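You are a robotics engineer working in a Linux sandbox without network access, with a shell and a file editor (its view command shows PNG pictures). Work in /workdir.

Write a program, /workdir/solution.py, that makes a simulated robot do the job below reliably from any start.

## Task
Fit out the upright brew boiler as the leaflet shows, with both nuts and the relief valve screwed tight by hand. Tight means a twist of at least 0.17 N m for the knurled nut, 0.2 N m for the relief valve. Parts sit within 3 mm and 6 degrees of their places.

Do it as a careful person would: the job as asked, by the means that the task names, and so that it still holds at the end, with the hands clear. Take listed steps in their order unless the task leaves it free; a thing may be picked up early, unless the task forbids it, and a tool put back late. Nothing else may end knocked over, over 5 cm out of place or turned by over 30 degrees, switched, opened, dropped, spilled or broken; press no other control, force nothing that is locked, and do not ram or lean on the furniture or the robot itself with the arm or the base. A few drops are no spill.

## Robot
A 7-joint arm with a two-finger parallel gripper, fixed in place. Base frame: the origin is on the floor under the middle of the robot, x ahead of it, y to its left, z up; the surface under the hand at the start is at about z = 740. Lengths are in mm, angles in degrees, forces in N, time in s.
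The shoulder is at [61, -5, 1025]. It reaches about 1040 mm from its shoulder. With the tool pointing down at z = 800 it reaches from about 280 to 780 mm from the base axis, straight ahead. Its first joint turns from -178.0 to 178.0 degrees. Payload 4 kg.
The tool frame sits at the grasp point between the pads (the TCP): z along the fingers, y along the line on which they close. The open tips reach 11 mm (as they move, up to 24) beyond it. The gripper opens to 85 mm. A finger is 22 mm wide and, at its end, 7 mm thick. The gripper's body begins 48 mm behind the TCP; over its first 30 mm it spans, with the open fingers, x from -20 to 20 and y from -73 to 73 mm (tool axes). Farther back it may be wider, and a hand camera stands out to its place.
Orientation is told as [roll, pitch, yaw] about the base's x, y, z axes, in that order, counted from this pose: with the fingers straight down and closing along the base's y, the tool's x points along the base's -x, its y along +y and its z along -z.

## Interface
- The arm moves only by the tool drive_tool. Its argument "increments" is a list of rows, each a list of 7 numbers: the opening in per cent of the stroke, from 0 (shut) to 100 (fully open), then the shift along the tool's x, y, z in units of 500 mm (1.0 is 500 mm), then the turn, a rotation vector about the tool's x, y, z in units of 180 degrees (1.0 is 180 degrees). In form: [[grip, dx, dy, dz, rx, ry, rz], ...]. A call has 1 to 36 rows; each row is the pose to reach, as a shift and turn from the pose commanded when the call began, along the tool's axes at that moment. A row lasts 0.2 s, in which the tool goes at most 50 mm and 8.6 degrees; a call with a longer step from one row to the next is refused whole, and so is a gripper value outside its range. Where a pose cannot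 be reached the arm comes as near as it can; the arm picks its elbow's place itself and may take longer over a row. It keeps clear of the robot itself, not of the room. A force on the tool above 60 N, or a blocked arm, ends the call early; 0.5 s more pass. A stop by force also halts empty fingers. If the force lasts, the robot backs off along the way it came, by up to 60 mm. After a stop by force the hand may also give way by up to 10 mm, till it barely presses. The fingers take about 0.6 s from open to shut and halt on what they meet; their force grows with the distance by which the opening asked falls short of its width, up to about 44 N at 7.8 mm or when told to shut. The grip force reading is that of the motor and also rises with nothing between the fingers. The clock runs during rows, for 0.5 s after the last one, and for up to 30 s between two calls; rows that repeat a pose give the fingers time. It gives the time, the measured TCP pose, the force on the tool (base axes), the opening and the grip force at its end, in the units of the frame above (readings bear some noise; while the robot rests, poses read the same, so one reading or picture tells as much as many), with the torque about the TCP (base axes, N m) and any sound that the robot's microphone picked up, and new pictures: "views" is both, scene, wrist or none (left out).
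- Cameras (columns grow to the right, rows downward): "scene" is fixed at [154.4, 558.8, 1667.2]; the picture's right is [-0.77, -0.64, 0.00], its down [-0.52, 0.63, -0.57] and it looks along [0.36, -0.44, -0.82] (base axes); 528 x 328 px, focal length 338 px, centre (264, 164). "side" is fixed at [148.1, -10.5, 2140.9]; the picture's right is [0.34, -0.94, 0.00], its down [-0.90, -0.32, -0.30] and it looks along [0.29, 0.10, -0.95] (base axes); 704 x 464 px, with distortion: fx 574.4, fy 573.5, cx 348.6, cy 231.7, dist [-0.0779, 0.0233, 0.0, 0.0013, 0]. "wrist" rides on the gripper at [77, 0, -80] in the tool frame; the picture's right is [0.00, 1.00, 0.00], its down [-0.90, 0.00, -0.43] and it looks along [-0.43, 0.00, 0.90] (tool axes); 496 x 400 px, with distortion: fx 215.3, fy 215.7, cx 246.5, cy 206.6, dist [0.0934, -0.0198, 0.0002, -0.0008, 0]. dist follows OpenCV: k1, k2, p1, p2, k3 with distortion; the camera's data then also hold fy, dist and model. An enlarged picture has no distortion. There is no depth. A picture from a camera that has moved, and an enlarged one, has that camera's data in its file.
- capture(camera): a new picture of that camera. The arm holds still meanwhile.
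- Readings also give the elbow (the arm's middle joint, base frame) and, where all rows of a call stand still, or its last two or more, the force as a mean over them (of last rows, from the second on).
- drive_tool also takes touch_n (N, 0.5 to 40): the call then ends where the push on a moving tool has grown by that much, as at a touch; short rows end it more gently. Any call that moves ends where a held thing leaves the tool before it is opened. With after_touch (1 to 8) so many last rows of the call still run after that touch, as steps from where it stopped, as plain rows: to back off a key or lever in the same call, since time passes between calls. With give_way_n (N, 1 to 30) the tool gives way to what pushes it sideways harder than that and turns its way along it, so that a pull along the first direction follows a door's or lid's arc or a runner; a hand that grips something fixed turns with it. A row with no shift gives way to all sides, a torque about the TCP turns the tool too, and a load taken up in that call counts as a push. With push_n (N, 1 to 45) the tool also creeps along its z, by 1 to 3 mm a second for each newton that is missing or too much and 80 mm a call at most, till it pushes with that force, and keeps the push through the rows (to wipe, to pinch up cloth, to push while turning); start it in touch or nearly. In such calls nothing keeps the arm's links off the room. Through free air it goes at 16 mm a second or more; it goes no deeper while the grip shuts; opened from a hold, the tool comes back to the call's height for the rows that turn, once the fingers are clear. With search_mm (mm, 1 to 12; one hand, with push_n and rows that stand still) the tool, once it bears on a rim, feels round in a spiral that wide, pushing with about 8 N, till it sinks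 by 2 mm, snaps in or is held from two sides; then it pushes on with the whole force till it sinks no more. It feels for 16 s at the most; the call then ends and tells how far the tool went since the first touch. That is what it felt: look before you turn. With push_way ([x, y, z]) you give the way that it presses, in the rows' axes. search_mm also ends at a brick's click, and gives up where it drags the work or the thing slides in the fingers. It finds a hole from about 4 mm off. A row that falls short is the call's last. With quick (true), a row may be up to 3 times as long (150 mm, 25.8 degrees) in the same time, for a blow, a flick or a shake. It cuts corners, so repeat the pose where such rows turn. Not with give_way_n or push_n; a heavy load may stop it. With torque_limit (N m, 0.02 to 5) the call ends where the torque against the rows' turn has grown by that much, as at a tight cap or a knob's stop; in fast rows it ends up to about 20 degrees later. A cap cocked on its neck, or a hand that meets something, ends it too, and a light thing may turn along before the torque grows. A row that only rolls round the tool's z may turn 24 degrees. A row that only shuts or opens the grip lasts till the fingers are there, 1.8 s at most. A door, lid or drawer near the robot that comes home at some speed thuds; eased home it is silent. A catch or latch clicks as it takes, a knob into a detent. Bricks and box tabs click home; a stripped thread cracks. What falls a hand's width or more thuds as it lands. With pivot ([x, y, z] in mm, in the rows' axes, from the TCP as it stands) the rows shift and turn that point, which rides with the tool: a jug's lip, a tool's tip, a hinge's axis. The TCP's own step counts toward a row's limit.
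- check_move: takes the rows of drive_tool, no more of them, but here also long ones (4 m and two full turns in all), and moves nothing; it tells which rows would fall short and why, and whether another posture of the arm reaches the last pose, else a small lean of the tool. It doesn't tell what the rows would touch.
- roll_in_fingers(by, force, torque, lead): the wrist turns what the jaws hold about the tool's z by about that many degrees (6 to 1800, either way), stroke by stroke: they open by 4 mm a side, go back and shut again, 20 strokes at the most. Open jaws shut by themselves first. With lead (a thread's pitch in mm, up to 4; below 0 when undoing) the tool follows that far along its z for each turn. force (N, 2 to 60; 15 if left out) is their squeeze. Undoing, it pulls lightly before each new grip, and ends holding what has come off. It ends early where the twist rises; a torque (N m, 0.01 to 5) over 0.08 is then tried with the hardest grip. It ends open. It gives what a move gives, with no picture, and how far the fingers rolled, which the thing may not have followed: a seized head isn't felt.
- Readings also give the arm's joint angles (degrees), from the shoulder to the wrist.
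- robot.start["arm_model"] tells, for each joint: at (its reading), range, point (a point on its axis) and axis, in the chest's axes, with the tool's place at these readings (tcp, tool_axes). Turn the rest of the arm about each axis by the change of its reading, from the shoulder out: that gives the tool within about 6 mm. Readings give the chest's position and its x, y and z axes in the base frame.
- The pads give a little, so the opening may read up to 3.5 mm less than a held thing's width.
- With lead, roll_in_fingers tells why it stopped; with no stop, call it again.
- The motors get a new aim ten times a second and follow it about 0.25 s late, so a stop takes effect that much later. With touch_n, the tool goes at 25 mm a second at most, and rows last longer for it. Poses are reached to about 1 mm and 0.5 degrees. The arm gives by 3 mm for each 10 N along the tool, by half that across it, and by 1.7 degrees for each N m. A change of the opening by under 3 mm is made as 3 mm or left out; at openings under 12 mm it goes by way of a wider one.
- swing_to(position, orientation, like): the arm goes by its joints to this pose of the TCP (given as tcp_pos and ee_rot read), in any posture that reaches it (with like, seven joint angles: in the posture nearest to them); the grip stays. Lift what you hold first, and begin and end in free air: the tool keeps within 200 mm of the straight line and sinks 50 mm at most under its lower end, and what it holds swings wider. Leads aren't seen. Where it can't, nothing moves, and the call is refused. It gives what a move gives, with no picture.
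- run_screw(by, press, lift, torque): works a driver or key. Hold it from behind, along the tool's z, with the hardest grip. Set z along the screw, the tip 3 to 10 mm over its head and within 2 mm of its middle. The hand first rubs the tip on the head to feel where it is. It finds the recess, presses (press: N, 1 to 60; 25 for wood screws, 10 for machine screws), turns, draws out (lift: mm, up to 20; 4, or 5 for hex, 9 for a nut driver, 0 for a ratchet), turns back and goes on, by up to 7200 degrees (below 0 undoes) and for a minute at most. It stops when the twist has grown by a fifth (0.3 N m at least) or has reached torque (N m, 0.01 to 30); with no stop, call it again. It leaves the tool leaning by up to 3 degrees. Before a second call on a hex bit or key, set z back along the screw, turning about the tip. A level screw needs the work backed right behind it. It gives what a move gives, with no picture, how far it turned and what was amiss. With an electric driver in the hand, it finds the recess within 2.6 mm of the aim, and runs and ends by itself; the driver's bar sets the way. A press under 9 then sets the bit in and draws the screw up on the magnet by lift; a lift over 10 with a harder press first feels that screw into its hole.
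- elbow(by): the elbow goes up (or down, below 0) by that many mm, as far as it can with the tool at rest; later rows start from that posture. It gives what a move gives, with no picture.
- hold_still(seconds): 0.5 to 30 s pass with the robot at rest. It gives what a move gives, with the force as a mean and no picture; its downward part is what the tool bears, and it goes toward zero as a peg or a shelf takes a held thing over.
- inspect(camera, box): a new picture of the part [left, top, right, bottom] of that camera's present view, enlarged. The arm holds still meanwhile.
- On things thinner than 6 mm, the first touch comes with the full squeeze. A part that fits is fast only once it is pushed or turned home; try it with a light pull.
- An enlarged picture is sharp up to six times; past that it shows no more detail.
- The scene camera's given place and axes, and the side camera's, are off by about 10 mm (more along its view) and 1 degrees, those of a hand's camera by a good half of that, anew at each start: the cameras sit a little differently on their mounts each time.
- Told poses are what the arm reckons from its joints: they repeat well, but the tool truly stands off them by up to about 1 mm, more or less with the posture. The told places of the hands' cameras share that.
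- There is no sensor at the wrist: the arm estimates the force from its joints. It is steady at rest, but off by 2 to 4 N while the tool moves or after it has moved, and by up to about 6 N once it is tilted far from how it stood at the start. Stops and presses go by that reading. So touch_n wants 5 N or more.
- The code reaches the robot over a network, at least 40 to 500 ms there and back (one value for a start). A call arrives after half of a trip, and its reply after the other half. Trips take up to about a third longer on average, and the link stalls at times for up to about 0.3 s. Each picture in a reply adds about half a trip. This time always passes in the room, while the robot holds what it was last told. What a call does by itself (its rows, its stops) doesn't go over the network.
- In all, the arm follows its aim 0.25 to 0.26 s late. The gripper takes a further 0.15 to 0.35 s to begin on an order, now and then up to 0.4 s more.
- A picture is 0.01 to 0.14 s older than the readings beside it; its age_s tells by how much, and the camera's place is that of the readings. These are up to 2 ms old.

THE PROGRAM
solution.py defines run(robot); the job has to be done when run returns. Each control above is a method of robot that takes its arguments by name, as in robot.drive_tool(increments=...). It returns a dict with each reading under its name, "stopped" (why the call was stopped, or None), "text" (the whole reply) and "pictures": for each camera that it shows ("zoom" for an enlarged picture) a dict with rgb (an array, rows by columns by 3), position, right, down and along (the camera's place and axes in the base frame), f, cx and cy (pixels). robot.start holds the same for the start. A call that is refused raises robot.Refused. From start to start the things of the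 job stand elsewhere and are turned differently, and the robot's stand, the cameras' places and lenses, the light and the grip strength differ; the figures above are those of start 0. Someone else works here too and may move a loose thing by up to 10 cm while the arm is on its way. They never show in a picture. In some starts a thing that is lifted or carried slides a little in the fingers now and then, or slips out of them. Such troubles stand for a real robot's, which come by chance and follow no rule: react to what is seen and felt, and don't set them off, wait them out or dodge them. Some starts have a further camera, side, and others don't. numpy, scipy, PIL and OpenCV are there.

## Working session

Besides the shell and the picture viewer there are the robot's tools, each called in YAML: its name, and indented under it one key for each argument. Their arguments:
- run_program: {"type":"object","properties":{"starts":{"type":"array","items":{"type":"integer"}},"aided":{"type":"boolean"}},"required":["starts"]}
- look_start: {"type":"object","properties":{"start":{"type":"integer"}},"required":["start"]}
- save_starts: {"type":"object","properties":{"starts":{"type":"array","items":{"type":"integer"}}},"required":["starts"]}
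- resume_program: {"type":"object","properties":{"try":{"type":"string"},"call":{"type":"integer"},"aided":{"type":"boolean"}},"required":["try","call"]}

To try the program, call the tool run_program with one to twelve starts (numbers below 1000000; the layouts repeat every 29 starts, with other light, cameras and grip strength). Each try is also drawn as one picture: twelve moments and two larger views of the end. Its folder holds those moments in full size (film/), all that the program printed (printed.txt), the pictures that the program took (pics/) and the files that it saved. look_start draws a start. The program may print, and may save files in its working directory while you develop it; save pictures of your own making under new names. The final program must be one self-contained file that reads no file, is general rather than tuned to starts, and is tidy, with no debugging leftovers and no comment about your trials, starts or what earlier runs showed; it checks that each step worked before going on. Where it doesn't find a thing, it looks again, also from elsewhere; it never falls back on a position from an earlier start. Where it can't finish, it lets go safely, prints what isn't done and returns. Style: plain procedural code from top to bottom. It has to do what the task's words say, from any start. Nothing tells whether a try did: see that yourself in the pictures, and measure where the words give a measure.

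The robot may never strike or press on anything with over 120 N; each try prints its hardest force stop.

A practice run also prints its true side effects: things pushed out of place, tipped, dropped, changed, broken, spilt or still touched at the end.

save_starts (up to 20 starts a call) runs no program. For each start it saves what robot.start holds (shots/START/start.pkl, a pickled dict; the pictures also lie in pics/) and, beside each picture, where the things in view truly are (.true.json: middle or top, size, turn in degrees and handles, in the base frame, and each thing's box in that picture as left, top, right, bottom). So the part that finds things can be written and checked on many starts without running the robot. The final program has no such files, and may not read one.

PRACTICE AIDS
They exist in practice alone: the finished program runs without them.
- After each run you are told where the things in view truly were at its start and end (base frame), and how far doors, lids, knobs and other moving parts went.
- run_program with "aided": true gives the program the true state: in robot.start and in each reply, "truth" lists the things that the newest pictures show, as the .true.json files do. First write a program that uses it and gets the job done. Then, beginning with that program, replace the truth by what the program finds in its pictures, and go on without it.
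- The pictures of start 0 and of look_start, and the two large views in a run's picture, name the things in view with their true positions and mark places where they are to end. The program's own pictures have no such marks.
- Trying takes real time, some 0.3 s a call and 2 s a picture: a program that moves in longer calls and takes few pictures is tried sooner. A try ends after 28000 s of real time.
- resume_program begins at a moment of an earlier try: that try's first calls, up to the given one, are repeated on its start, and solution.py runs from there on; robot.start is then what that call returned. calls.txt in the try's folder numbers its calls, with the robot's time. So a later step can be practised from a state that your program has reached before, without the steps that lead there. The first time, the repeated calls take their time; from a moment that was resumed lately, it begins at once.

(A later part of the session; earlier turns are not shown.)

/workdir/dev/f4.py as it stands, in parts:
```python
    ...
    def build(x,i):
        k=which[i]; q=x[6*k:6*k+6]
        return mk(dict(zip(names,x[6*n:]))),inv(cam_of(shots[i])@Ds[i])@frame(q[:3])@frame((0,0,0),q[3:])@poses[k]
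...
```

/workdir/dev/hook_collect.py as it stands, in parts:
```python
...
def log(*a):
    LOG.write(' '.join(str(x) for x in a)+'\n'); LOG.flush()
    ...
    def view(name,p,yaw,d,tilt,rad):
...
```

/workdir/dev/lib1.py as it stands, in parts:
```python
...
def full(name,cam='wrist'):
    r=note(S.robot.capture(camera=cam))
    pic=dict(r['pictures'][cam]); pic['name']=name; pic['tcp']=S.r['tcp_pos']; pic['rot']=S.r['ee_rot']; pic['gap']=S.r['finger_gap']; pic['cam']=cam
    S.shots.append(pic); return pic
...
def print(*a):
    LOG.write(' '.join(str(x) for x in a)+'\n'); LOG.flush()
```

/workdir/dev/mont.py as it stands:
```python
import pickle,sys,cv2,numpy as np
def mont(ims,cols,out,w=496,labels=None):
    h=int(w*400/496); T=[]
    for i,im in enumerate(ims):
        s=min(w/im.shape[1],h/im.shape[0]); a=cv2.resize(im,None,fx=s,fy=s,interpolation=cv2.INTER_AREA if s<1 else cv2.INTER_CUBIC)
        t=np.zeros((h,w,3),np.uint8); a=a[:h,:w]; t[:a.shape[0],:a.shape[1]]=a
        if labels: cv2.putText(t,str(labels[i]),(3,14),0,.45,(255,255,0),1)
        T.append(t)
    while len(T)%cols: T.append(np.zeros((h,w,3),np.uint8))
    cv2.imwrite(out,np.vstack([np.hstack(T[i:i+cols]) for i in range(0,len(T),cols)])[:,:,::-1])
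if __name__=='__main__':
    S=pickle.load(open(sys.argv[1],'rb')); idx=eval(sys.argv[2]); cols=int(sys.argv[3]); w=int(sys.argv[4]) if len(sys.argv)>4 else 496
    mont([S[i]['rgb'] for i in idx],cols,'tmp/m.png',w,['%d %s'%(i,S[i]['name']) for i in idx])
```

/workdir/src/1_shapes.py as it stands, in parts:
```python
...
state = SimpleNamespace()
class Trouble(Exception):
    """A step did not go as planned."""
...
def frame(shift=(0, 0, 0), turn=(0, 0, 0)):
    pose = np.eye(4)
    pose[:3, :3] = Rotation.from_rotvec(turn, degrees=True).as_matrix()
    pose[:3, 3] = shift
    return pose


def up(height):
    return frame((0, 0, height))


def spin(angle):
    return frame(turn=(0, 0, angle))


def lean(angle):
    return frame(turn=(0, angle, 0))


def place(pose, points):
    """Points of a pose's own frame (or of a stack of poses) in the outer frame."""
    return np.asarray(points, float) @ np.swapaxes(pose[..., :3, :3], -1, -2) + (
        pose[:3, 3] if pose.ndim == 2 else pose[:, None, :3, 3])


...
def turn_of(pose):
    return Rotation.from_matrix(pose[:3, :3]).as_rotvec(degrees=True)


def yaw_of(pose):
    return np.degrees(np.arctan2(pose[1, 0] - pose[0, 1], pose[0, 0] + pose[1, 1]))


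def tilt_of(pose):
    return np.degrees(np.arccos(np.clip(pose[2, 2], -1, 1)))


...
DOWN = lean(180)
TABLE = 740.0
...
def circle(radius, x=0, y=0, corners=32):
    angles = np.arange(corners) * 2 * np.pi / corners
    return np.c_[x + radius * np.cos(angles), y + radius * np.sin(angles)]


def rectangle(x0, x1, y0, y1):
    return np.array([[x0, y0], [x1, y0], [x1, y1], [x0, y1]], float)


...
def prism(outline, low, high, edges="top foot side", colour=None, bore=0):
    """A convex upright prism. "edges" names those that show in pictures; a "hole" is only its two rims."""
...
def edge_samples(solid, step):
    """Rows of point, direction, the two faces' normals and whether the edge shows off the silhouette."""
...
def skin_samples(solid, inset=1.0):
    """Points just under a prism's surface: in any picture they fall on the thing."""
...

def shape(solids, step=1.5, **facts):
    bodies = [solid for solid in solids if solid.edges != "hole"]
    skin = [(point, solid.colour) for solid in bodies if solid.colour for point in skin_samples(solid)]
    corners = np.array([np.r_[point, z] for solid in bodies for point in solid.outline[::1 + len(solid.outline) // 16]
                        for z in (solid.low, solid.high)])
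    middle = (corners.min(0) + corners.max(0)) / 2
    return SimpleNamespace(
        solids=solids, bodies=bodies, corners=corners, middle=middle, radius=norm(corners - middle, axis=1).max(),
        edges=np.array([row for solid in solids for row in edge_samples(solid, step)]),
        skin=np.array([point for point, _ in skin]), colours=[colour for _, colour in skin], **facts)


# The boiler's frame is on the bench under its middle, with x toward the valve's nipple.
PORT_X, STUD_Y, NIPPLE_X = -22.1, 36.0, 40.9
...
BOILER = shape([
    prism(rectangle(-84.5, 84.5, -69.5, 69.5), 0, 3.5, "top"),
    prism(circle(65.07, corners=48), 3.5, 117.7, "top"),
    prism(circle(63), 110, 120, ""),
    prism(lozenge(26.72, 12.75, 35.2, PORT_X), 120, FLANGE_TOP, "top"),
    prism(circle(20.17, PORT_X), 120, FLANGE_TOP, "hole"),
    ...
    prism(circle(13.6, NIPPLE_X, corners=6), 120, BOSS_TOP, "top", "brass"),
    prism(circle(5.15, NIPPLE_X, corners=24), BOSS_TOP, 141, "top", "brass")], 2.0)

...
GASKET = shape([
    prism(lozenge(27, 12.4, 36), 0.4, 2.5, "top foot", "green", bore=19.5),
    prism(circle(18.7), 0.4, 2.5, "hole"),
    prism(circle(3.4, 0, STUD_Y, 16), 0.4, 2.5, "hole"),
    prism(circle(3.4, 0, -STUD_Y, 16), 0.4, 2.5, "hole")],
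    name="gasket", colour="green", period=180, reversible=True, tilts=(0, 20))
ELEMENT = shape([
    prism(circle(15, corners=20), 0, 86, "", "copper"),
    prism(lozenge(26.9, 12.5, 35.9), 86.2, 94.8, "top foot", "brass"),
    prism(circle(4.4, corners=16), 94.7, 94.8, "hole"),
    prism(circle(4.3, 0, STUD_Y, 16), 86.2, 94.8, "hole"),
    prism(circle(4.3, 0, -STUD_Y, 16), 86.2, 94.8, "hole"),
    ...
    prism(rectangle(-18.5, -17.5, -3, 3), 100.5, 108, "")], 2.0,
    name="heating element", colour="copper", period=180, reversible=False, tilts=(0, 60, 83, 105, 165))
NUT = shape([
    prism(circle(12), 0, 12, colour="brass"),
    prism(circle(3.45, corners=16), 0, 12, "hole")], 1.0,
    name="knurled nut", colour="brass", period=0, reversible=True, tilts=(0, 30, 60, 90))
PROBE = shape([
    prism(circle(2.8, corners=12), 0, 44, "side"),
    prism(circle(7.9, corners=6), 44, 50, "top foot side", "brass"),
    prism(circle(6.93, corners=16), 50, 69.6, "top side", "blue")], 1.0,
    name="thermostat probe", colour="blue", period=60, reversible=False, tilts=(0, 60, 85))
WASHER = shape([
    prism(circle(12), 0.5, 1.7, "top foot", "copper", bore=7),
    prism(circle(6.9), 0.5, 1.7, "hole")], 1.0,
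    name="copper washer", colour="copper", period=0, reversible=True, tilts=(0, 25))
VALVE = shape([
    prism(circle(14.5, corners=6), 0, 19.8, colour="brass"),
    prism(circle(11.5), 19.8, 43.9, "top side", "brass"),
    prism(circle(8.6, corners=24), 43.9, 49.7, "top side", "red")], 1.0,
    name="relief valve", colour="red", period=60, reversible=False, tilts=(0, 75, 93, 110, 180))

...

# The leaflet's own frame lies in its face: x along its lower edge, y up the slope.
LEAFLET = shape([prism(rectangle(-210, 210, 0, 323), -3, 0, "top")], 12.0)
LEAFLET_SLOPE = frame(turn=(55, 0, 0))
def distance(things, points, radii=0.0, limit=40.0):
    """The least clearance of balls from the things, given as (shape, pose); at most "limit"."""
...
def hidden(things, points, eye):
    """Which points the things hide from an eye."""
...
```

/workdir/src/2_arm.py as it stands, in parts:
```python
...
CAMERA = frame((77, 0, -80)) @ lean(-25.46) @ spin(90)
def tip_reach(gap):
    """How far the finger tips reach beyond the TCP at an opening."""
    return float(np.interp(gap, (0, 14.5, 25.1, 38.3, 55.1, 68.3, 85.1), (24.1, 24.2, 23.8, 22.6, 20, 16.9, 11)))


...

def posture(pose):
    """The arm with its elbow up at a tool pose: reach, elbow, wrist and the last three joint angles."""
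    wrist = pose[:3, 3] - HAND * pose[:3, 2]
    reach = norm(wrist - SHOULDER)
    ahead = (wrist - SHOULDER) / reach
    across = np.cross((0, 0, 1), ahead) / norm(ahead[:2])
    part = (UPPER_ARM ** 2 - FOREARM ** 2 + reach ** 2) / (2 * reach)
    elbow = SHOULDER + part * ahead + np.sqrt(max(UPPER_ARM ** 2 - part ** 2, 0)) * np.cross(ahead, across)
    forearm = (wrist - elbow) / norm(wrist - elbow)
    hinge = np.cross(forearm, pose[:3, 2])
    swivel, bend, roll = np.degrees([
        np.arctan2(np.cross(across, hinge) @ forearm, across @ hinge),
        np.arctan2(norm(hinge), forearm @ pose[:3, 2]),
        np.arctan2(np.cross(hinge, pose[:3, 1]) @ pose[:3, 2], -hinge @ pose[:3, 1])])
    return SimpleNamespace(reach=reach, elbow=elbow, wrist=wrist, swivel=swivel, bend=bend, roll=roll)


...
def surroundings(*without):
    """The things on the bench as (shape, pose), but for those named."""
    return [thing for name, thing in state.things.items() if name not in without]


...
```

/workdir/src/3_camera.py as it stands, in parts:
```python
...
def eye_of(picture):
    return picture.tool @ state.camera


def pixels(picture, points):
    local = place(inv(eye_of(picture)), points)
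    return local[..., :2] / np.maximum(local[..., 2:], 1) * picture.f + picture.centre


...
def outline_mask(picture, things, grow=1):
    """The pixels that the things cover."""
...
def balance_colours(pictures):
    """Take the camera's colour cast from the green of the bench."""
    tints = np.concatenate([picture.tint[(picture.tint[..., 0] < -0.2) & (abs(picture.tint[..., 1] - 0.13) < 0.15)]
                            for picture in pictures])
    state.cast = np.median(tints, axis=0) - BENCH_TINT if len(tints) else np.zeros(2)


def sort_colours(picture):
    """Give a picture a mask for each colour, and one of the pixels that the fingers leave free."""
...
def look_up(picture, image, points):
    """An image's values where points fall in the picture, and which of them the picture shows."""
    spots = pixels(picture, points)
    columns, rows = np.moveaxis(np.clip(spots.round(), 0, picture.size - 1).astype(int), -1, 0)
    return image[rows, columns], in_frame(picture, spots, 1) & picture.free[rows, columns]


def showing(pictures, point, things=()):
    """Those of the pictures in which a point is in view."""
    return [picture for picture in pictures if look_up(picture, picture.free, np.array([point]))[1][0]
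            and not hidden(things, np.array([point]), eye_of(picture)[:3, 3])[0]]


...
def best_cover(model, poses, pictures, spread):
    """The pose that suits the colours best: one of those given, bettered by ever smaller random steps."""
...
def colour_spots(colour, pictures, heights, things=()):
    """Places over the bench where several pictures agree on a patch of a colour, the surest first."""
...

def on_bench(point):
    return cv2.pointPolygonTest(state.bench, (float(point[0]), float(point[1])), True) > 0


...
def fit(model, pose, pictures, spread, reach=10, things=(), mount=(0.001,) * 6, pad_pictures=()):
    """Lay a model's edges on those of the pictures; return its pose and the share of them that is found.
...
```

```bash
cd /workdir; python3 - <<'E'
s=open('src/1_shapes.py').read()
old=s[s.index('def shape('):s.index("# The boiler's frame")]
new='''def shape(solids, step=1.5, marks=(), **facts):
    """A model made of prisms. "marks" are further (points, colour) that tell it from other things."""
    bodies = [solid for solid in solids if solid.edges != "hole"]
    marks = [(skin_samples(solid), solid.colour) for solid in bodies if solid.colour] + list(marks)
    palette = sorted({colour for _, colour in marks})
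    corners = np.array([np.r_[point, z] for solid in bodies for point in solid.outline[::1 + len(solid.outline) // 16]
                        for z in (solid.low, solid.high)])
    middle = (corners.min(0) + corners.max(0)) / 2
    return SimpleNamespace(
        solids=solids, bodies=bodies, corners=corners, middle=middle, radius=norm(corners - middle, axis=1).max(),
        edges=np.array([row for solid in solids for row in edge_samples(solid, step)]), palette=palette,
        skin=np.array([point for points, _ in marks for point in points]).reshape(-1, 3),
        colours=[palette.index(colour) for points, colour in marks for _ in points], **facts)


def raised(outline, height):
    return np.c_[outline, np.full(len(outline), height)]


'''
s=s.replace(old,new)
s=s.replace('''141, "top", "brass")], 2.0)''','''141, "top", "brass")], 2.0,
    marks=[(raised(circle(60, corners=16), 118), "steel"), (raised(rectangle(-78, 78, -63, 63), 3), "steel"),
           (raised(circle(73, corners=16), 118), "bench"), (raised(rectangle(-92, 92, -62, 62), 0), "bench"),
           (raised(rectangle(-77, 77, -77, 77), 0), "bench")])''')
open('src/1_shapes.py','w').write(s)
s=open('src/2_arm.py').read()
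s=s.replace('''def posture(pose):''','''def pads(gap):
    """The pads' faces toward the camera, as a model in the tool's frame."""
    end = tip_reach(gap) - 2.9
    return shape([prism(rectangle(10, 11, *sorted((side * (gap / 2 + 1.45), side * (gap / 2 + 6.65)))), end - 33.9, end)
                  for side in (-1, 1)], 1.0)


def posture(pose):''')
open('src/2_arm.py','w').write(s)
E
cat > dev/build.sh <<'E'
#!/bin/bash
# build.sh [out] [hook]
cd /workdir; out=${1:-solution.py}; cat src/*.py $2 > $out
E
chmod +x dev/build.sh
cat > dev/h.py <<'E'
import glob,pickle,sys,time
sys.path.insert(0,'/workdir/dev')
from mont import mont
for _f in sorted(glob.glob('/workdir/src/*.py')): exec(compile(open(_f).read(),_f,'exec'))
np.set_printoptions(precision=2,suppress=True,linewidth=170)
def revive(p):
    if hasattr(p,'jpg'): p.rgb=cv2.imdecode(p.jpg,1)
    rgb=p.rgb=p.rgb.astype(np.float32); smooth=np.log(cv2.GaussianBlur(rgb,(0,0),0.8)+8)
    p.logs=cv2.GaussianBlur(np.log(rgb+25),(0,0),0.8); p.tint=smooth[...,:2]-smooth[...,1:]; return p
def load(s,run='008'):
    D=pickle.load(open('/workdir/runs/%s_start%d/data.pkl'%(run,s),'rb'))
    for k,v in D.items():
        if k=='truth': continue
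        for p in (v if isinstance(v,list) else [v]): revive(p)
    state.camera=CAMERA.copy(); state.things={}; balance_colours(D['sweep'])
    for k,v in D.items():
        if k=='truth': continue
        for p in (v if isinstance(v,list) else [v]): sort_colours(p)
    return D
def tpose(t): return frame((t['centre'][0],t['centre'][1],TABLE),(0,0,t['yaw']))
def overlay(p,things,scale=2,gain=1.,crop=None):
    im=cv2.resize(np.clip(p.rgb*gain,0,255).astype(np.uint8),None,fx=scale,fy=scale,interpolation=cv2.INTER_CUBIC); eye=eye_of(p); U=[]
    for model,pose in things:
        sight=place(inv(pose),eye[:3,3])-model.edges[:,:3]
        one,other=(sight*model.edges[:,6:9]).sum(1)>0,(sight*model.edges[:,9:12]).sum(1)>0
        e=model.edges[(one!=other)|(one&(model.edges[:,12]>0))]; P=place(pose,e[:,:3]); P=P[~hidden(things,P,eye[:3,3])]
        for u in (pixels(p,P)+.5)*scale-.5:
            if abs(u).max()<5000: cv2.circle(im,(int(round(u[0])),int(round(u[1]))),1 if scale>1 else 0,(255,0,255),-1); U.append(u)
    if crop and U:
        U=np.array(U); a=np.maximum(U.min(0)-crop,0).astype(int); b=(U.max(0)+crop).astype(int); c=im[a[1]:b[1],a[0]:b[0]]
        if c.size: im=c
    return im
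def show(pose,model=None):
    c=place(pose,model.middle if model else (0,0,0)); return '%s yaw %.1f tilt %.1f'%(np.round(c,1),yaw_of(pose),tilt_of(pose))
def delta():
    d=inv(CAMERA)@state.camera; return np.r_[d[:3,3],turn_of(d)]
E
cat > dev/t1.py <<'E'
exec(open('/workdir/dev/h.py').read())
ims=[]
for s in (1,2,9,14):
    D=load(s); t=[t for t in D['truth'] if 'boiler' in t['name']][0]; B=tpose(t); t0=time.time()
    B,sup=fit(BOILER,B,D['sweep'],(10,10,.5,.2,.2,10),16,mount=(6,6,6,.6,.6,.6)); print(s,t['centre'],t['yaw'],show(B),'%.2f'%sup,delta(),'%.1fs'%(time.time()-t0))
    B,sup=fit(BOILER,B,D['boiler'],(10,10,.5,.2,.2,10),12,mount=(6,6,6,.6,.6,.6)); print('   ',show(B),'%.2f'%sup,delta())
    ims+=[overlay(D['pads'],[(pads(D['pads'].gap),D['pads'].tool)],gain=1.6)]
    B,sup=fit(BOILER,B,D['boiler'],(10,10,.5,.2,.2,10),6,mount=(6,6,6,.6,.6,.6),pad_pictures=[D['pads']]); print('   ',show(B),'%.2f'%sup,delta())
    ims+=[overlay(D['boiler'][1],[(BOILER,B)])]
mont(ims[::2]+ims[1::2],4,'tmp/m.png',496)
E
python3 dev/t1.py
```

```text
1 [601.0, 154.0, 816.0] -60.0 [601.3 154.5 739.9] yaw -59.2 tilt 0.1 0.88 [ -2.7    0.77 -10.59   1.23  -0.39   0.11] 0.3s
    [601.  154.3 740.2] yaw -59.2 tilt 0.1 0.87 [ -3.43  -1.24 -10.02   0.78  -0.14   0.11]
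    [600.9 154.3 740.6] yaw -59.1 tilt 0.1 0.84 [ -3.49  -1.98 -10.63   0.55  -0.12   0.03]
2 [566.0, 125.0, 816.0] 131.0 [565.8 124.2 740. ] yaw 131.2 tilt 0.1 0.86 [-1.17 -1.81 -0.16 -0.29 -0.12  0.38] 0.2s
    [565.8 124.1 739.9] yaw 130.7 tilt 0.3 0.82 [-1.1  -3.28 -0.18 -0.51 -0.08  0.5 ]
    [566.  124.  739.9] yaw 131.0 tilt 0.4 0.80 [-1.87 -2.64 -0.1  -0.36  0.11  0.29]
9 [708.0, -25.0, 816.0] -98.0 [709.3 -25.  739.9] yaw -97.9 tilt 0.4 0.80 [  2.     3.27 -11.03   0.09  -0.59   0.19] 0.2s
    [708.4 -25.1 739.8] yaw -98.1 tilt 0.3 0.83 [  2.07   2.89 -10.25   0.    -0.59   0.32]
    [708.5 -25.  739.5] yaw -98.2 tilt 0.3 0.82 [ 2.49  3.03 -9.83  0.07 -0.7   0.4 ]
14 [652.0, 90.0, 816.0] 128.0 [654.1  90.4 740. ] yaw 128.4 tilt 0.4 0.84 [-1.05 -2.68 -2.06  0.18 -0.49 -0.04] 0.2s
    [653.4  90.2 741. ] yaw 128.4 tilt 0.2 0.83 [-0.62 -1.6  -2.71  0.36 -0.47 -0.03]
    [653.4  89.9 741.1] yaw 128.6 tilt 0.3 0.82 [-0.64 -1.52 -2.25  0.35 -0.48 -0.16]
```

View /workdir/tmp/m.png

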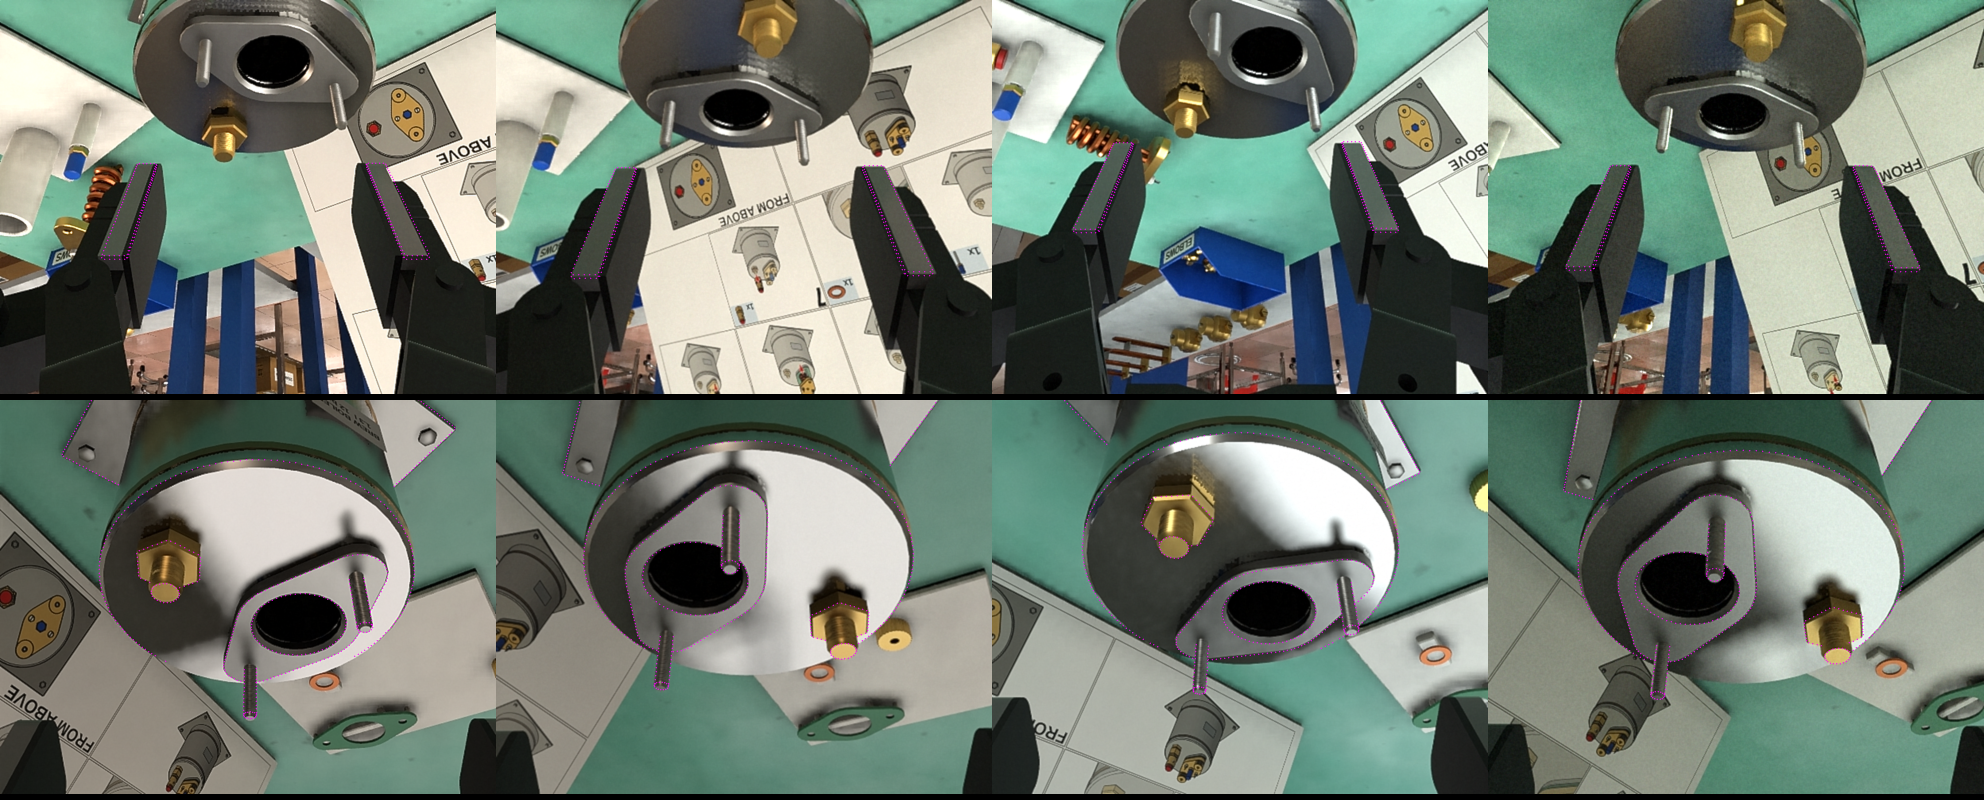

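```bash
cd /workdir; sed -i 's/prism(rectangle(10, 11, \*sorted/prism(rectangle(10.99, 11, *sorted/' src/2_arm.py
cat > src/4_survey.py <<'E'
# ---------------------------------------------------------------- finding things

CELL = 4.0
GROUND = np.stack(np.meshgrid(np.arange(200, 1100, CELL), np.arange(-640, 760, CELL), [TABLE + 4]), -1)[:, :, 0]
ON_BENCH = (10, 10, 0.3, 0.1, 0.1, 10)
LOOSE = (3, 3, 3, 10, 10, 10)
MOUNT_ERROR = (6, 6, 6, 0.6, 0.6, 0.6)
SUPPORTS = (0, 8, 16)


def ground_map(pictures, colour):
    """For each cell of the bench, the share of pictures that show a colour there; and how many show it at all."""
    looks = [look_up(picture, picture.masks[colour], GROUND) for picture in pictures]
    count = np.sum([shown for _, shown in looks], axis=0)
    return np.sum([values & shown for values, shown in looks], axis=0) / np.maximum(count, 1), count


def map_bench(pictures):
    """Note where the bench's top lies bare, and how far it goes."""
    share, count = ground_map(pictures, "bench")
    state.bare = cv2.morphologyEx((share > 0.1).astype(np.uint8), cv2.MORPH_OPEN, np.ones((4, 4), np.uint8)) > 0
    state.covered = (count > 0) & ~state.bare
    if not state.bare.any():
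        raise Trouble("the bench is not in view")
    state.bench = cv2.convexHull(GROUND[state.bare][:, :2].astype(np.float32))


def best_footprint(inside, size, yaws):
    """Where a rectangle best lies on a map, with bare bench around it: its pose and score."""
    offsets = np.arange(-60, 61) * CELL
    cells, best = np.stack(np.meshgrid(offsets, offsets, [0]), -1)[:, :, 0], (None, -1)
    for yaw in yaws:
        outside = (abs(place(spin(-yaw), cells)[..., :2]) - np.array(size) / 2).max(-1)
        inner, outer = (outside < 0) & (outside > -24), (outside > 0) & (outside < 16)
        scores = (cv2.filter2D(inside.astype(np.float32), -1, inner / inner.sum(), borderType=cv2.BORDER_CONSTANT)
                  + cv2.filter2D(state.bare.astype(np.float32), -1, outer / outer.sum() / 2 - inner / inner.sum(),
                                 borderType=cv2.BORDER_CONSTANT))
        if scores.max() > best[1]:
            best = frame((*GROUND.reshape(-1, 3)[scores.argmax(), :2], TABLE), (0, 0, yaw)), scores.max()
    return best


def within(pose, size):
    """The cells of the bench in a rectangle."""
    return (abs(place(inv(pose), GROUND)[..., :2]) < np.array(size) / 2).all(-1)


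def find_boiler(pictures, mount):
    """The boiler's pose, from its brass nipple, its lid's outline and its edges."""
    found, told = [], state.camera
    for spot in colour_spots("brass", pictures, TABLE + np.arange(115, 146, 5))[:8]:
        poses = np.array([frame((*spot[:2], TABLE), (0, 0, yaw)) @ frame((-NIPPLE_X, 0, 0)) for yaw in range(0, 360, 10)])
        views = showing(pictures, spot)
        pose, score = best_cover(BOILER, poses, views, np.array([6, 6, 0, 0, 0, 8]))
        for turn in (0, -12, 12):
            fitted, support = fit(BOILER, pose @ spin(turn), views, ON_BENCH, 16, mount=mount)
            found.append((support, fitted, state.camera))
            state.camera = told
    support, pose, camera = max(found, key=lambda entry: entry[0], default=(0, None, None))
    if support < 0.62:
        raise Trouble("the boiler was not found")
    state.things["boiler"], state.camera = (BOILER, pose), camera


def find_fixtures(pictures):
    """Note the two kitting boards, the leaflet and the parts bin, as far as they are in view."""
    pale = (ground_map(pictures, "pale")[0] > 0.3) & ~state.bare & ~within(state.things["boiler"][1], (190, 160))
    for name in ("board 1", "board 2"):
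        rough, score = best_footprint(pale, (170, 190), range(0, 180, 4))
        if score > 0.95:
            flat, _ = fit(BOARD, rough, pictures, ON_BENCH, 10, surroundings())
            trials = [(fit(extras, flat @ spin(turn), pictures, (0.01,) * 6, 2, surroundings())[1], model, turn)
                      for model, extras in BOARD_KINDS for turn in (0, 180)]
            _, model, turn = max(trials, key=lambda trial: trial[0])
            state.things[name] = model, flat @ spin(turn)
            pale &= ~within(flat, (200, 220))
    beyond = GROUND[..., 0] > state.things["boiler"][1][0, 3] + 100
    rough, score = best_footprint(pale & beyond, (420, 193), range(-110, -69, 2))
    if score > 0.15:
        state.things["leaflet"] = LEAFLET, rough @ frame((0, -96, 0)) @ LEAFLET_SLOPE
    blue = (ground_map(pictures, "blue")[0] > 0.1) & ~state.bare
    count, labels = cv2.connectedComponents(blue.astype(np.uint8))
    for label in range(1, count):
        cells = GROUND[labels == label][:, :2].astype(np.float32)
        if len(cells) > 90 and on_bench(np.percentile(cells, 50, axis=0), 40):
            outline = cv2.boxPoints(cv2.minAreaRect(cells)).astype(float)
            state.things[f"bin {label}"] = shape([prism(outline, 0, 65)], 50), up(TABLE)


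def resting_poses(model, spot):
    """The ways in which a part may rest with its telling colour at a spot."""
    poses = []
    for tilt in model.tilts:
        for yaw, roll in product(range(0, 360, 15 if tilt else 360), range(0, model.period or 1, 20 if tilt else 10)):
            pose = spin(yaw) @ lean(tilt) @ spin(roll)
            anchor, lowest = place(pose, model.anchor), place(pose, model.corners)[:, 2].min()
            poses += [frame((*(spot - anchor)[:2], TABLE + support - lowest)) @ pose for support in SUPPORTS
                      if abs(TABLE + support - lowest + anchor[2] - spot[2]) < 16]
            poses.append(frame(spot - anchor) @ pose)
    return np.array([pose for pose in poses if place(pose, model.corners)[:, 2].min() > TABLE - 3]).reshape(-1, 4, 4)


def locate(model, poses, pictures, things, spread=1.0):
    """A part's pose near the best of some guesses, and how sure it is (0 to 1)."""
    pose, coloured = best_cover(model, poses, pictures, spread * np.array([3, 3, 3, 8, 8, 8]))
    zoom = max(picture.f / norm(place(pose, model.middle) - eye_of(picture)[:3, 3]) for picture in pictures)
    pose, support = fit(model, pose, pictures, LOOSE, round(2 + 2.5 * zoom), things)
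    if model.reversible and tilt_of(pose) > 90:
        pose = pose @ frame(model.middle) @ DOWN @ frame(-model.middle)
    return pose, support * min(1, coloured / 0.7)


def find_part(model, pictures):
    """The likeliest pose of a part among what the known things leave unexplained, or None."""
    things, found = surroundings(), []
    for spot in colour_spots(model.colour, pictures, TABLE + np.arange(0, 170, 5), things)[:7]:
        poses, views = resting_poses(model, spot), showing(pictures, spot, things)
        if len(poses) and views and distance(things, spot[None]) > -5:
            found.append(locate(model, poses, views, things))
            log_candidate(model, spot, found[-1])
    pose, sure = max(found, key=lambda entry: entry[1], default=(None, 0))
    return pose if sure > 0.45 else None


def explain(pictures, things):
    """Strike the known things' colours from the pictures, so that other things are not taken for them."""
    for picture in pictures:
        for model, pose in things:
            coloured = SimpleNamespace(bodies=[solid for solid in model.bodies if solid.colour])
            mask = outline_mask(picture, [(coloured, pose)], 5)
            for colour in {solid.colour for solid in coloured.bodies}:
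                picture.masks[colour] = picture.masks[colour] & ~mask


def find_parts(pictures, names):
    """Note where the named parts are; the large ones first, since the small ones have their colours."""
    explain(pictures, surroundings())
    for name in sorted(names, key=lambda name: -PARTS[name].radius):
        pose = find_part(PARTS[name], pictures)
        if pose is not None:
            state.things[name] = PARTS[name], pose
            explain(pictures, [state.things[name]])


E
python3 - <<'E'
s=open('src/1_shapes.py').read()
s=s.replace('''    name="gasket", colour="green", period=180''','''    colour="green", anchor=(0, 0, 1), period=180''')
s=s.replace('''name="heating element", colour="copper",''','''colour="brass", anchor=(0, 0, 91),''')
s=s.replace('''name="knurled nut", colour="brass",''','''colour="brass", anchor=(0, 0, 6),''')
s=s.replace('''name="thermostat probe", colour="blue",''','''colour="blue", anchor=(0, 0, 60),''')
s=s.replace('''name="copper washer", colour="copper",''','''colour="copper", anchor=(0, 0, 1),''')
s=s.replace('''name="relief valve", colour="red",''','''colour="brass", anchor=(0, 0, 21),''')
old=s[s.index('SLAB = '):s.index("# The leaflet's own")]
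new='''PARTS = {"gasket": GASKET, "heating element": ELEMENT, "first nut": NUT, "second nut": NUT, "thermostat probe": PROBE,
         "copper washer": WASHER, "relief valve": VALVE}

# A kitting board carries either a tube and the probe's holder, or the ribs for the gasket and the washer.
SLAB = [prism(rectangle(-85, 85, -95, 95), 3, 7.3, "top foot"), prism(rectangle(-85, 85, -95, 95), 0, 8, "")]
HOLDERS = [prism(circle(21, 45, 45), 8, 100, "top side"), prism(circle(17, 45, 45), 8, 100, "hole"),
           prism(circle(8.7, -50, 45, 16), 8, 56, "side")]
RIBS = [prism(rectangle(-49, -41, 0, 90), 8, 16, "top"), prism(rectangle(19, 61, 33, 47), 8, 16, "top")]
BOARD = shape(SLAB, 5.0)
BOARD_KINDS = [(shape(SLAB + extras, 5.0), shape(extras, 2.0)) for extras in (HOLDERS, RIBS)]

'''
s=s.replace(old,new)
open('src/1_shapes.py','w').write(s)
s=open('src/3_camera.py').read()
s=s.replace('''def on_bench(point):
    return cv2.pointPolygonTest(state.bench, (float(point[0]), float(point[1])), True) > 0''','''def on_bench(point, slack=0.0):
    return cv2.pointPolygonTest(state.bench, (float(point[0]), float(point[1])), True) > -slack''')
open('src/3_camera.py','w').write(s)
E
cat > dev/t2.py <<'E'
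exec(open('/workdir/dev/h.py').read())
V=len(sys.argv)>1
def log_candidate(model,spot,r):
    if V: print('      cand',spot,show(r[0],model),'%.2f'%r[1])
ims=[];R={}
for s in (1,2,9,14):
    D=load(s); P=D['sweep']; t0=time.time()
    map_bench(P); find_boiler(P,MOUNT_ERROR); t1=time.time()
    B,sup=fit(BOILER,state.things['boiler'][1],D['boiler'],ON_BENCH,12,mount=MOUNT_ERROR)
    B,sup=fit(BOILER,B,D['boiler'],ON_BENCH,5,mount=MOUNT_ERROR,pad_pictures=[D['pads']]); state.things['boiler']=BOILER,B
    map_bench(P); find_fixtures(P); t2=time.time(); find_parts(P,PARTS); print(s,'times %.1f %.1f %.1f'%(t1-t0,t2-t1,time.time()-t2))
    for k,(m,p) in state.things.items():
        c=place(p,m.middle); t=min(D['truth'],key=lambda t:norm(c[:2]-t['centre'][:2])+(200*(('board' in k)!=('board' in t['name']))))
        print('  %-17s'%k,show(p,m),len(m.solids) if 'board' in k else '','|',t['name'][-7:],np.round(c-t['centre'],1),t['yaw'],t['tilt'])
    ims+=[overlay(P[i],surroundings()) for i in (0,2,5,6)]
    R[s]=(state.camera,dict(state.things))
pickle.dump(R,open('tmp/R.pkl','wb'))
mont(ims,4,'tmp/m.png',496)
E
python3 dev/t2.py
```

```text
1 times 2.6 2.4 5.5
  boiler            [597.3 160.1 815.9] yaw -59.6 tilt 0.0  |  boiler [-3.7  6.1 -0.1] -60.0 0
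  board 1           [ 603.1 -107.4  789.9] yaw -78.8 tilt 0.0 5 | g board [-0.9  5.6 -0.1] -79.0 0
  board 2           [588.8 405.4 747.9] yaw -83.7 tilt 0.0 4 | g board [-2.2  5.4 -0.1] -84.0 0
  leaflet           [841.9 295.9 871.4] yaw -86.0 tilt 55.0  | leaflet [ 3.9  5.9 -1.6] -86.0 0
  bin 2             [ 904.  -280.   772.5] yaw 0.0 tilt 0.0  | s elbow [43.   6.  20.5] 154.0 0
  heating element   [ 721.8 -119.6  795.2] yaw 77.0 tilt 2.2  | element [-1.2  3.4  5.2] -103.0 0
  thermostat probe  [ 811.7 -260.3  785. ] yaw -126.1 tilt 39.4  | s elbow [-49.3  25.7  33. ] 154.0 0
  relief valve      [447.6 -22.6 750.7] yaw -13.4 tilt 50.5  | f valve [ 0.6  2.4 -1.3] -95.0 93
  first nut         [765.5 197.  793.5] yaw -50.2 tilt 67.1  | leaflet [-72.5 -93.  -79.5] -86.0 0
  second nut        [453.3 547.3 740.3] yaw -150.9 tilt 77.2  | led nut [-2.7  8.3 -5.7] 103.0 0
  copper washer     [632.8 360.7 770.8] yaw 36.0 tilt 9.5  |  washer [-3.2 -4.3 13.8] -84.0 0
2 times 2.6 2.4 4.8
  boiler            [565.9 124.7 815.9] yaw 130.8 tilt 0.1  |  boiler [-0.1 -0.3 -0.1] 131.0 0
  board 1           [ 554.  -152.4  790. ] yaw -75.1 tilt 0.0 5 | g board [ 0.  -0.4 -0. ] -75.0 0
  board 2           [565.5 377.9 747.9] yaw -90.4 tilt 0.0 4 | g board [ 1.5 -0.1 -0.1] -90.0 0
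  leaflet           [801.9  47.9 871.4] yaw -88.0 tilt 55.0  | leaflet [ 2.9  1.9 -1.6] -88.0 0
  bin 1             [ 850.  -378.   772.5] yaw 0.0 tilt 0.0  | s elbow [39.   7.  20.5] -160.0 0
  heating element   [ 586.7 -253.4  792.5] yaw 119.4 tilt 0.9  | element [-0.3 -1.4  2.5] 119.0 0
  gasket            [609.9 422.6 752.7] yaw 88.6 tilt 2.2  |  gasket [ 0.9 -0.4 -4.3] -90.0 0
  thermostat probe  [586.4 -92.9 784.5] yaw 45.2 tilt 3.4  | t probe [ 2.4 -0.9 -2.5] -75.0 0
  relief valve      [331.9 -67.8 750.5] yaw 175.8 tilt 90.8  | f valve [-0.1  0.2 -1.5] -64.0 93
  first nut         [ 817.9 -322.1  809.4] yaw 84.6 tilt 83.0  | s elbow [ 6.9 13.9 57.4] 154.0 0
  second nut        [389.  293.2 742.6] yaw -35.5 tilt 79.3  | led nut [-2.   0.2 -3.4] -10.0 0
  copper washer     [605.5 337.1 755.5] yaw -5.1 tilt 5.3  |  washer [ 0.5 -0.9 -1.5] -90.0 0
9 times 1.9 2.4 4.2
  boiler            [708.2 -25.4 815.2] yaw -98.0 tilt 0.2  |  boiler [ 0.2 -0.4 -0.8] -98.0 0
  board 1           [691.5 261.  748. ] yaw -98.7 tilt 0.0 4 | g board [ 1.5 -0.   0. ] -99.0 0
  board 2           [ 581.3 -253.3  789.9] yaw -86.1 tilt 0.0 5 | g board [ 0.3 -0.3 -0.1] -86.0 0
  leaflet           [993.9  47.9 871.4] yaw -86.0 tilt 55.0  |  boiler [285.9  72.9  55.4] -98.0 0
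  heating element   [ 745.6 -271.8  749.2] yaw 48.6 tilt 80.2  | element [ 10.6  -1.8 -12.8] -115.0 83
  gasket            [741.1 298.8 756.2] yaw 81.4 tilt 1.2  |  gasket [ 1.1 -0.2 -0.8] -99.0 0
  thermostat probe  [ 969.  -536.   742.2] yaw -175.2 tilt 76.7  | element [ 234.  -266.   -19.8] -115.0 83
  relief valve      [924.3 -52.9 777.5] yaw 12.5 tilt 114.7  |  boiler [216.3 -27.9 -38.5] -98.0 0
  first nut         [604.2 631.3 735.3] yaw -1.5 tilt 48.1  |  gasket [-135.8  332.3  -21.7] -99.0 0
  second nut        [493.1 629.4 738.5] yaw 108.4 tilt 50.0  | led nut [-58.9 364.4  -7.5] 28.0 0
  copper washer     [725.2 214.9 756.1] yaw -3.4 tilt 2.9  |  washer [ 0.2 -0.1 -0.9] -99.0 0
14 times 2.9 2.3 5.6
  boiler            [653.   90.3 816.5] yaw 128.4 tilt 0.2  |  boiler [1.  0.3 0.5] 128.0 0
  board 1           [ 574.9 -236.   789.9] yaw -114.2 tilt 0.0 5 | g board [ 1.9  1.  -0.1] -114.0 0
  board 2           [601.2 335.8 748. ] yaw -68.2 tilt 0.0 4 | g board [ 1.2  1.8 -0. ] -68.0 0
  leaflet           [901.9 112.1 871.4] yaw -92.0 tilt 55.0  | leaflet [ 4.9  0.1 -1.6] -91.0 0
  bin 1             [ 868.1 -439.7  772.5] yaw 0.0 tilt 0.0  | t probe [ 234.1 -229.7  -14.5] -114.0 0
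  heating element   [ 479.2 -109.2  792.1] yaw 25.2 tilt 1.3  | element [ 0.2 -0.2  2.1] -155.0 0
  gasket            [625.6 393.4 754.1] yaw 110.9 tilt 2.7  |  gasket [ 1.6  1.4 -2.9] -68.0 0
  thermostat probe  [ 640.4 -208.7  784.4] yaw 18.0 tilt 7.4  | t probe [ 6.4  1.3 -2.6] -114.0 0
  relief valve      [821.4  26.4 790.3] yaw -31.8 tilt 39.6  | leaflet [-75.6 -85.6 -82.7] -91.0 0
  first nut         [713.3 678.2 739.3] yaw -33.5 tilt 47.9  |  gasket [ 89.3 286.2 -17.7] -68.0 0
  second nut        [759.6 679.6 738.9] yaw -26.7 tilt 45.2  |  gasket [135.6 287.6 -18.1] -68.0 0
  copper washer     [654.7 312.8 755.6] yaw -36.3 tilt 5.0  |  washer [ 1.7  0.8 -1.4] -68.0 0
```

```bash
cd /workdir; cat > dev/t3.py <<'E'
exec(open('/workdir/dev/h.py').read())
for s in (1,2,9,14):
    D=load(s); P=D['sweep']; map_bench(P); told=state.camera
    t=[t for t in D['truth'] if 'boiler' in t['name']][0]; print(s,t['centre'],t['yaw'])
    for spot in colour_spots("brass", P, TABLE + np.arange(115, 146, 5))[:4]:
        poses = np.array([frame((*spot[:2], TABLE), (0, 0, yaw)) @ frame((-NIPPLE_X, 0, 0)) for yaw in range(0, 360, 10)])
        views = showing(P, spot)
        pose, score = best_cover(BOILER, poses, views, np.array([6, 6, 0, 0, 0, 8]))
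        print(' spot',spot,len(views),show(pose),'%.2f'%score)
        for turn in (0, -12, 12):
            f, support = fit(BOILER, pose @ spin(turn), views, ON_BENCH, 16, mount=MOUNT_ERROR)
            if support>.5: print('     ',show(f),'%.2f'%support,delta())
            state.camera = told
D=load(9); cols=dict(red=(255,0,0),copper=(255,120,0),brass=(255,255,0),green=(0,255,0),bench=(0,80,80),blue=(0,0,255),pale=(200,200,200))
ims=[]
for s,i in((9,0),(9,5),(1,5),(14,4),(14,2),(2,1),(2,3),(1,1)):
    p=load(s)['sweep'][i]; im=np.zeros_like(p.rgb,np.uint8)
    for c,v in cols.items(): im[p.masks[c]]=v
    im[~p.free]//=3; ims.append(im)
mont(ims,4,'tmp/m.png',496)
E
python3 dev/t3.py
```

```text
1 [601.0, 154.0, 816.0] -60.0
 spot [ 697.47 -132.26  855.  ] 4 [ 721.9 -112.5  740. ] yaw -161.0 tilt 0.0 0.66
 spot [ 709.54 -119.09  855.  ] 3 [732.6 -95.8 740. ] yaw -137.5 tilt 0.0 0.65
 spot [ 699.12 -112.33  855.  ] 3 [733.1 -95.8 740. ] yaw -136.0 tilt 0.0 0.65
 spot [723.81 187.32 855.  ] 2 [746.2 161.8 740. ] yaw 149.9 tilt 0.0 0.65
2 [566.0, 125.0, 816.0] 131.0
 spot [ 585.6  -249.36  855.  ] 3 [ 559.  -226.2  740. ] yaw -69.4 tilt 0.0 0.67
 spot [540.29 155.48 870.  ] 3 [567.5 125.5 740. ] yaw 132.2 tilt 0.0 0.88
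      [565.9 124.3 740. ] yaw 131.0 tilt 0.1 0.87 [-2.54 -0.9  -0.68 -0.15  0.13  0.33]
      [565.9 124.3 740. ] yaw 131.0 tilt 0.1 0.87 [-2.52 -0.88 -0.66 -0.15  0.12  0.33]
      [565.9 124.3 740. ] yaw 131.0 tilt 0.1 0.87 [-2.5  -0.89 -0.64 -0.15  0.12  0.33]
 spot [535.88 156.66 855.  ] 4 [566.4 124.6 740. ] yaw 131.0 tilt 0.0 0.87
      [565.9 124.3 740. ] yaw 130.9 tilt 0.1 0.86 [-2.37 -0.86 -0.45 -0.13  0.1   0.36]
      [565.9 124.3 740. ] yaw 130.9 tilt 0.1 0.86 [-2.33 -0.81 -0.43 -0.12  0.1   0.36]
      [565.9 124.3 740. ] yaw 130.9 tilt 0.1 0.87 [-2.33 -0.85 -0.44 -0.12  0.1   0.36]
 spot [ 584.75 -232.55  855.  ] 3 [ 559.2 -206.3  740. ] yaw -56.2 tilt 0.0 0.68
9 [708.0, -25.0, 816.0] -98.0
 spot [698.34 -64.55 865.  ] 2 [703.6 -23.7 740. ] yaw -98.9 tilt 0.0 0.84
      [709.3 -24.2 740. ] yaw -97.5 tilt 0.0 0.85 [  0.56   4.26 -12.06   0.2   -0.26  -0.15]
      [709.3 -24.3 740. ] yaw -97.6 tilt 0.1 0.85 [  0.73   4.25 -11.99   0.2   -0.3   -0.12]
      [709.2 -24.1 740. ] yaw -97.5 tilt 0.1 0.85 [  0.57   4.27 -12.03   0.2   -0.25  -0.18]
 spot [ 713.48 -252.16  855.  ] 2 [ 745.8 -262.7  740. ] yaw 177.8 tilt 0.0 0.73
 spot [ 713.39 -273.94  855.  ] 2 [ 745.4 -263.5  740. ] yaw 176.8 tilt 0.0 0.72
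 spot [701.91 -71.46 855.  ] 2 [703.5 -23.8 740. ] yaw -99.6 tilt 0.0 0.84
      [709.3 -24.2 740. ] yaw -97.5 tilt 0.0 0.85 [  0.53   4.27 -12.05   0.2   -0.26  -0.14]
      [709.3 -24.3 740. ] yaw -97.6 tilt 0.1 0.85 [  0.73   4.26 -11.98   0.21  -0.3   -0.12]
      [709.2 -24.1 740. ] yaw -97.5 tilt 0.1 0.85 [  0.57   4.27 -12.04   0.2   -0.25  -0.18]
14 [652.0, 90.0, 816.0] 128.0
 spot [ 488.32 -101.7   855.  ] 4 [ 518.1 -151.2  740. ] yaw 129.6 tilt 0.0 0.73
 spot [ 481.45 -118.4   855.  ] 3 [513.4 -80.2 740. ] yaw -124.8 tilt 0.0 0.73
 spot [620.   124.51 875.  ] 3 [650.9  91.1 740. ] yaw 129.7 tilt 0.0 0.80
      [654.  90. 740.] yaw 128.3 tilt 0.1 0.83 [-2.56 -3.09 -2.82  0.13 -0.26  0.08]
      [654.  90. 740.] yaw 128.3 tilt 0.1 0.83 [-2.57 -3.14 -2.85  0.12 -0.26  0.09]
      [654.  90. 740.] yaw 128.3 tilt 0.1 0.83 [-2.56 -3.06 -2.81  0.13 -0.26  0.08]
 spot [ 496.9  -145.22  855.  ] 4 [473.7 -76.7 740. ] yaw -66.5 tilt 0.0 0.72
```

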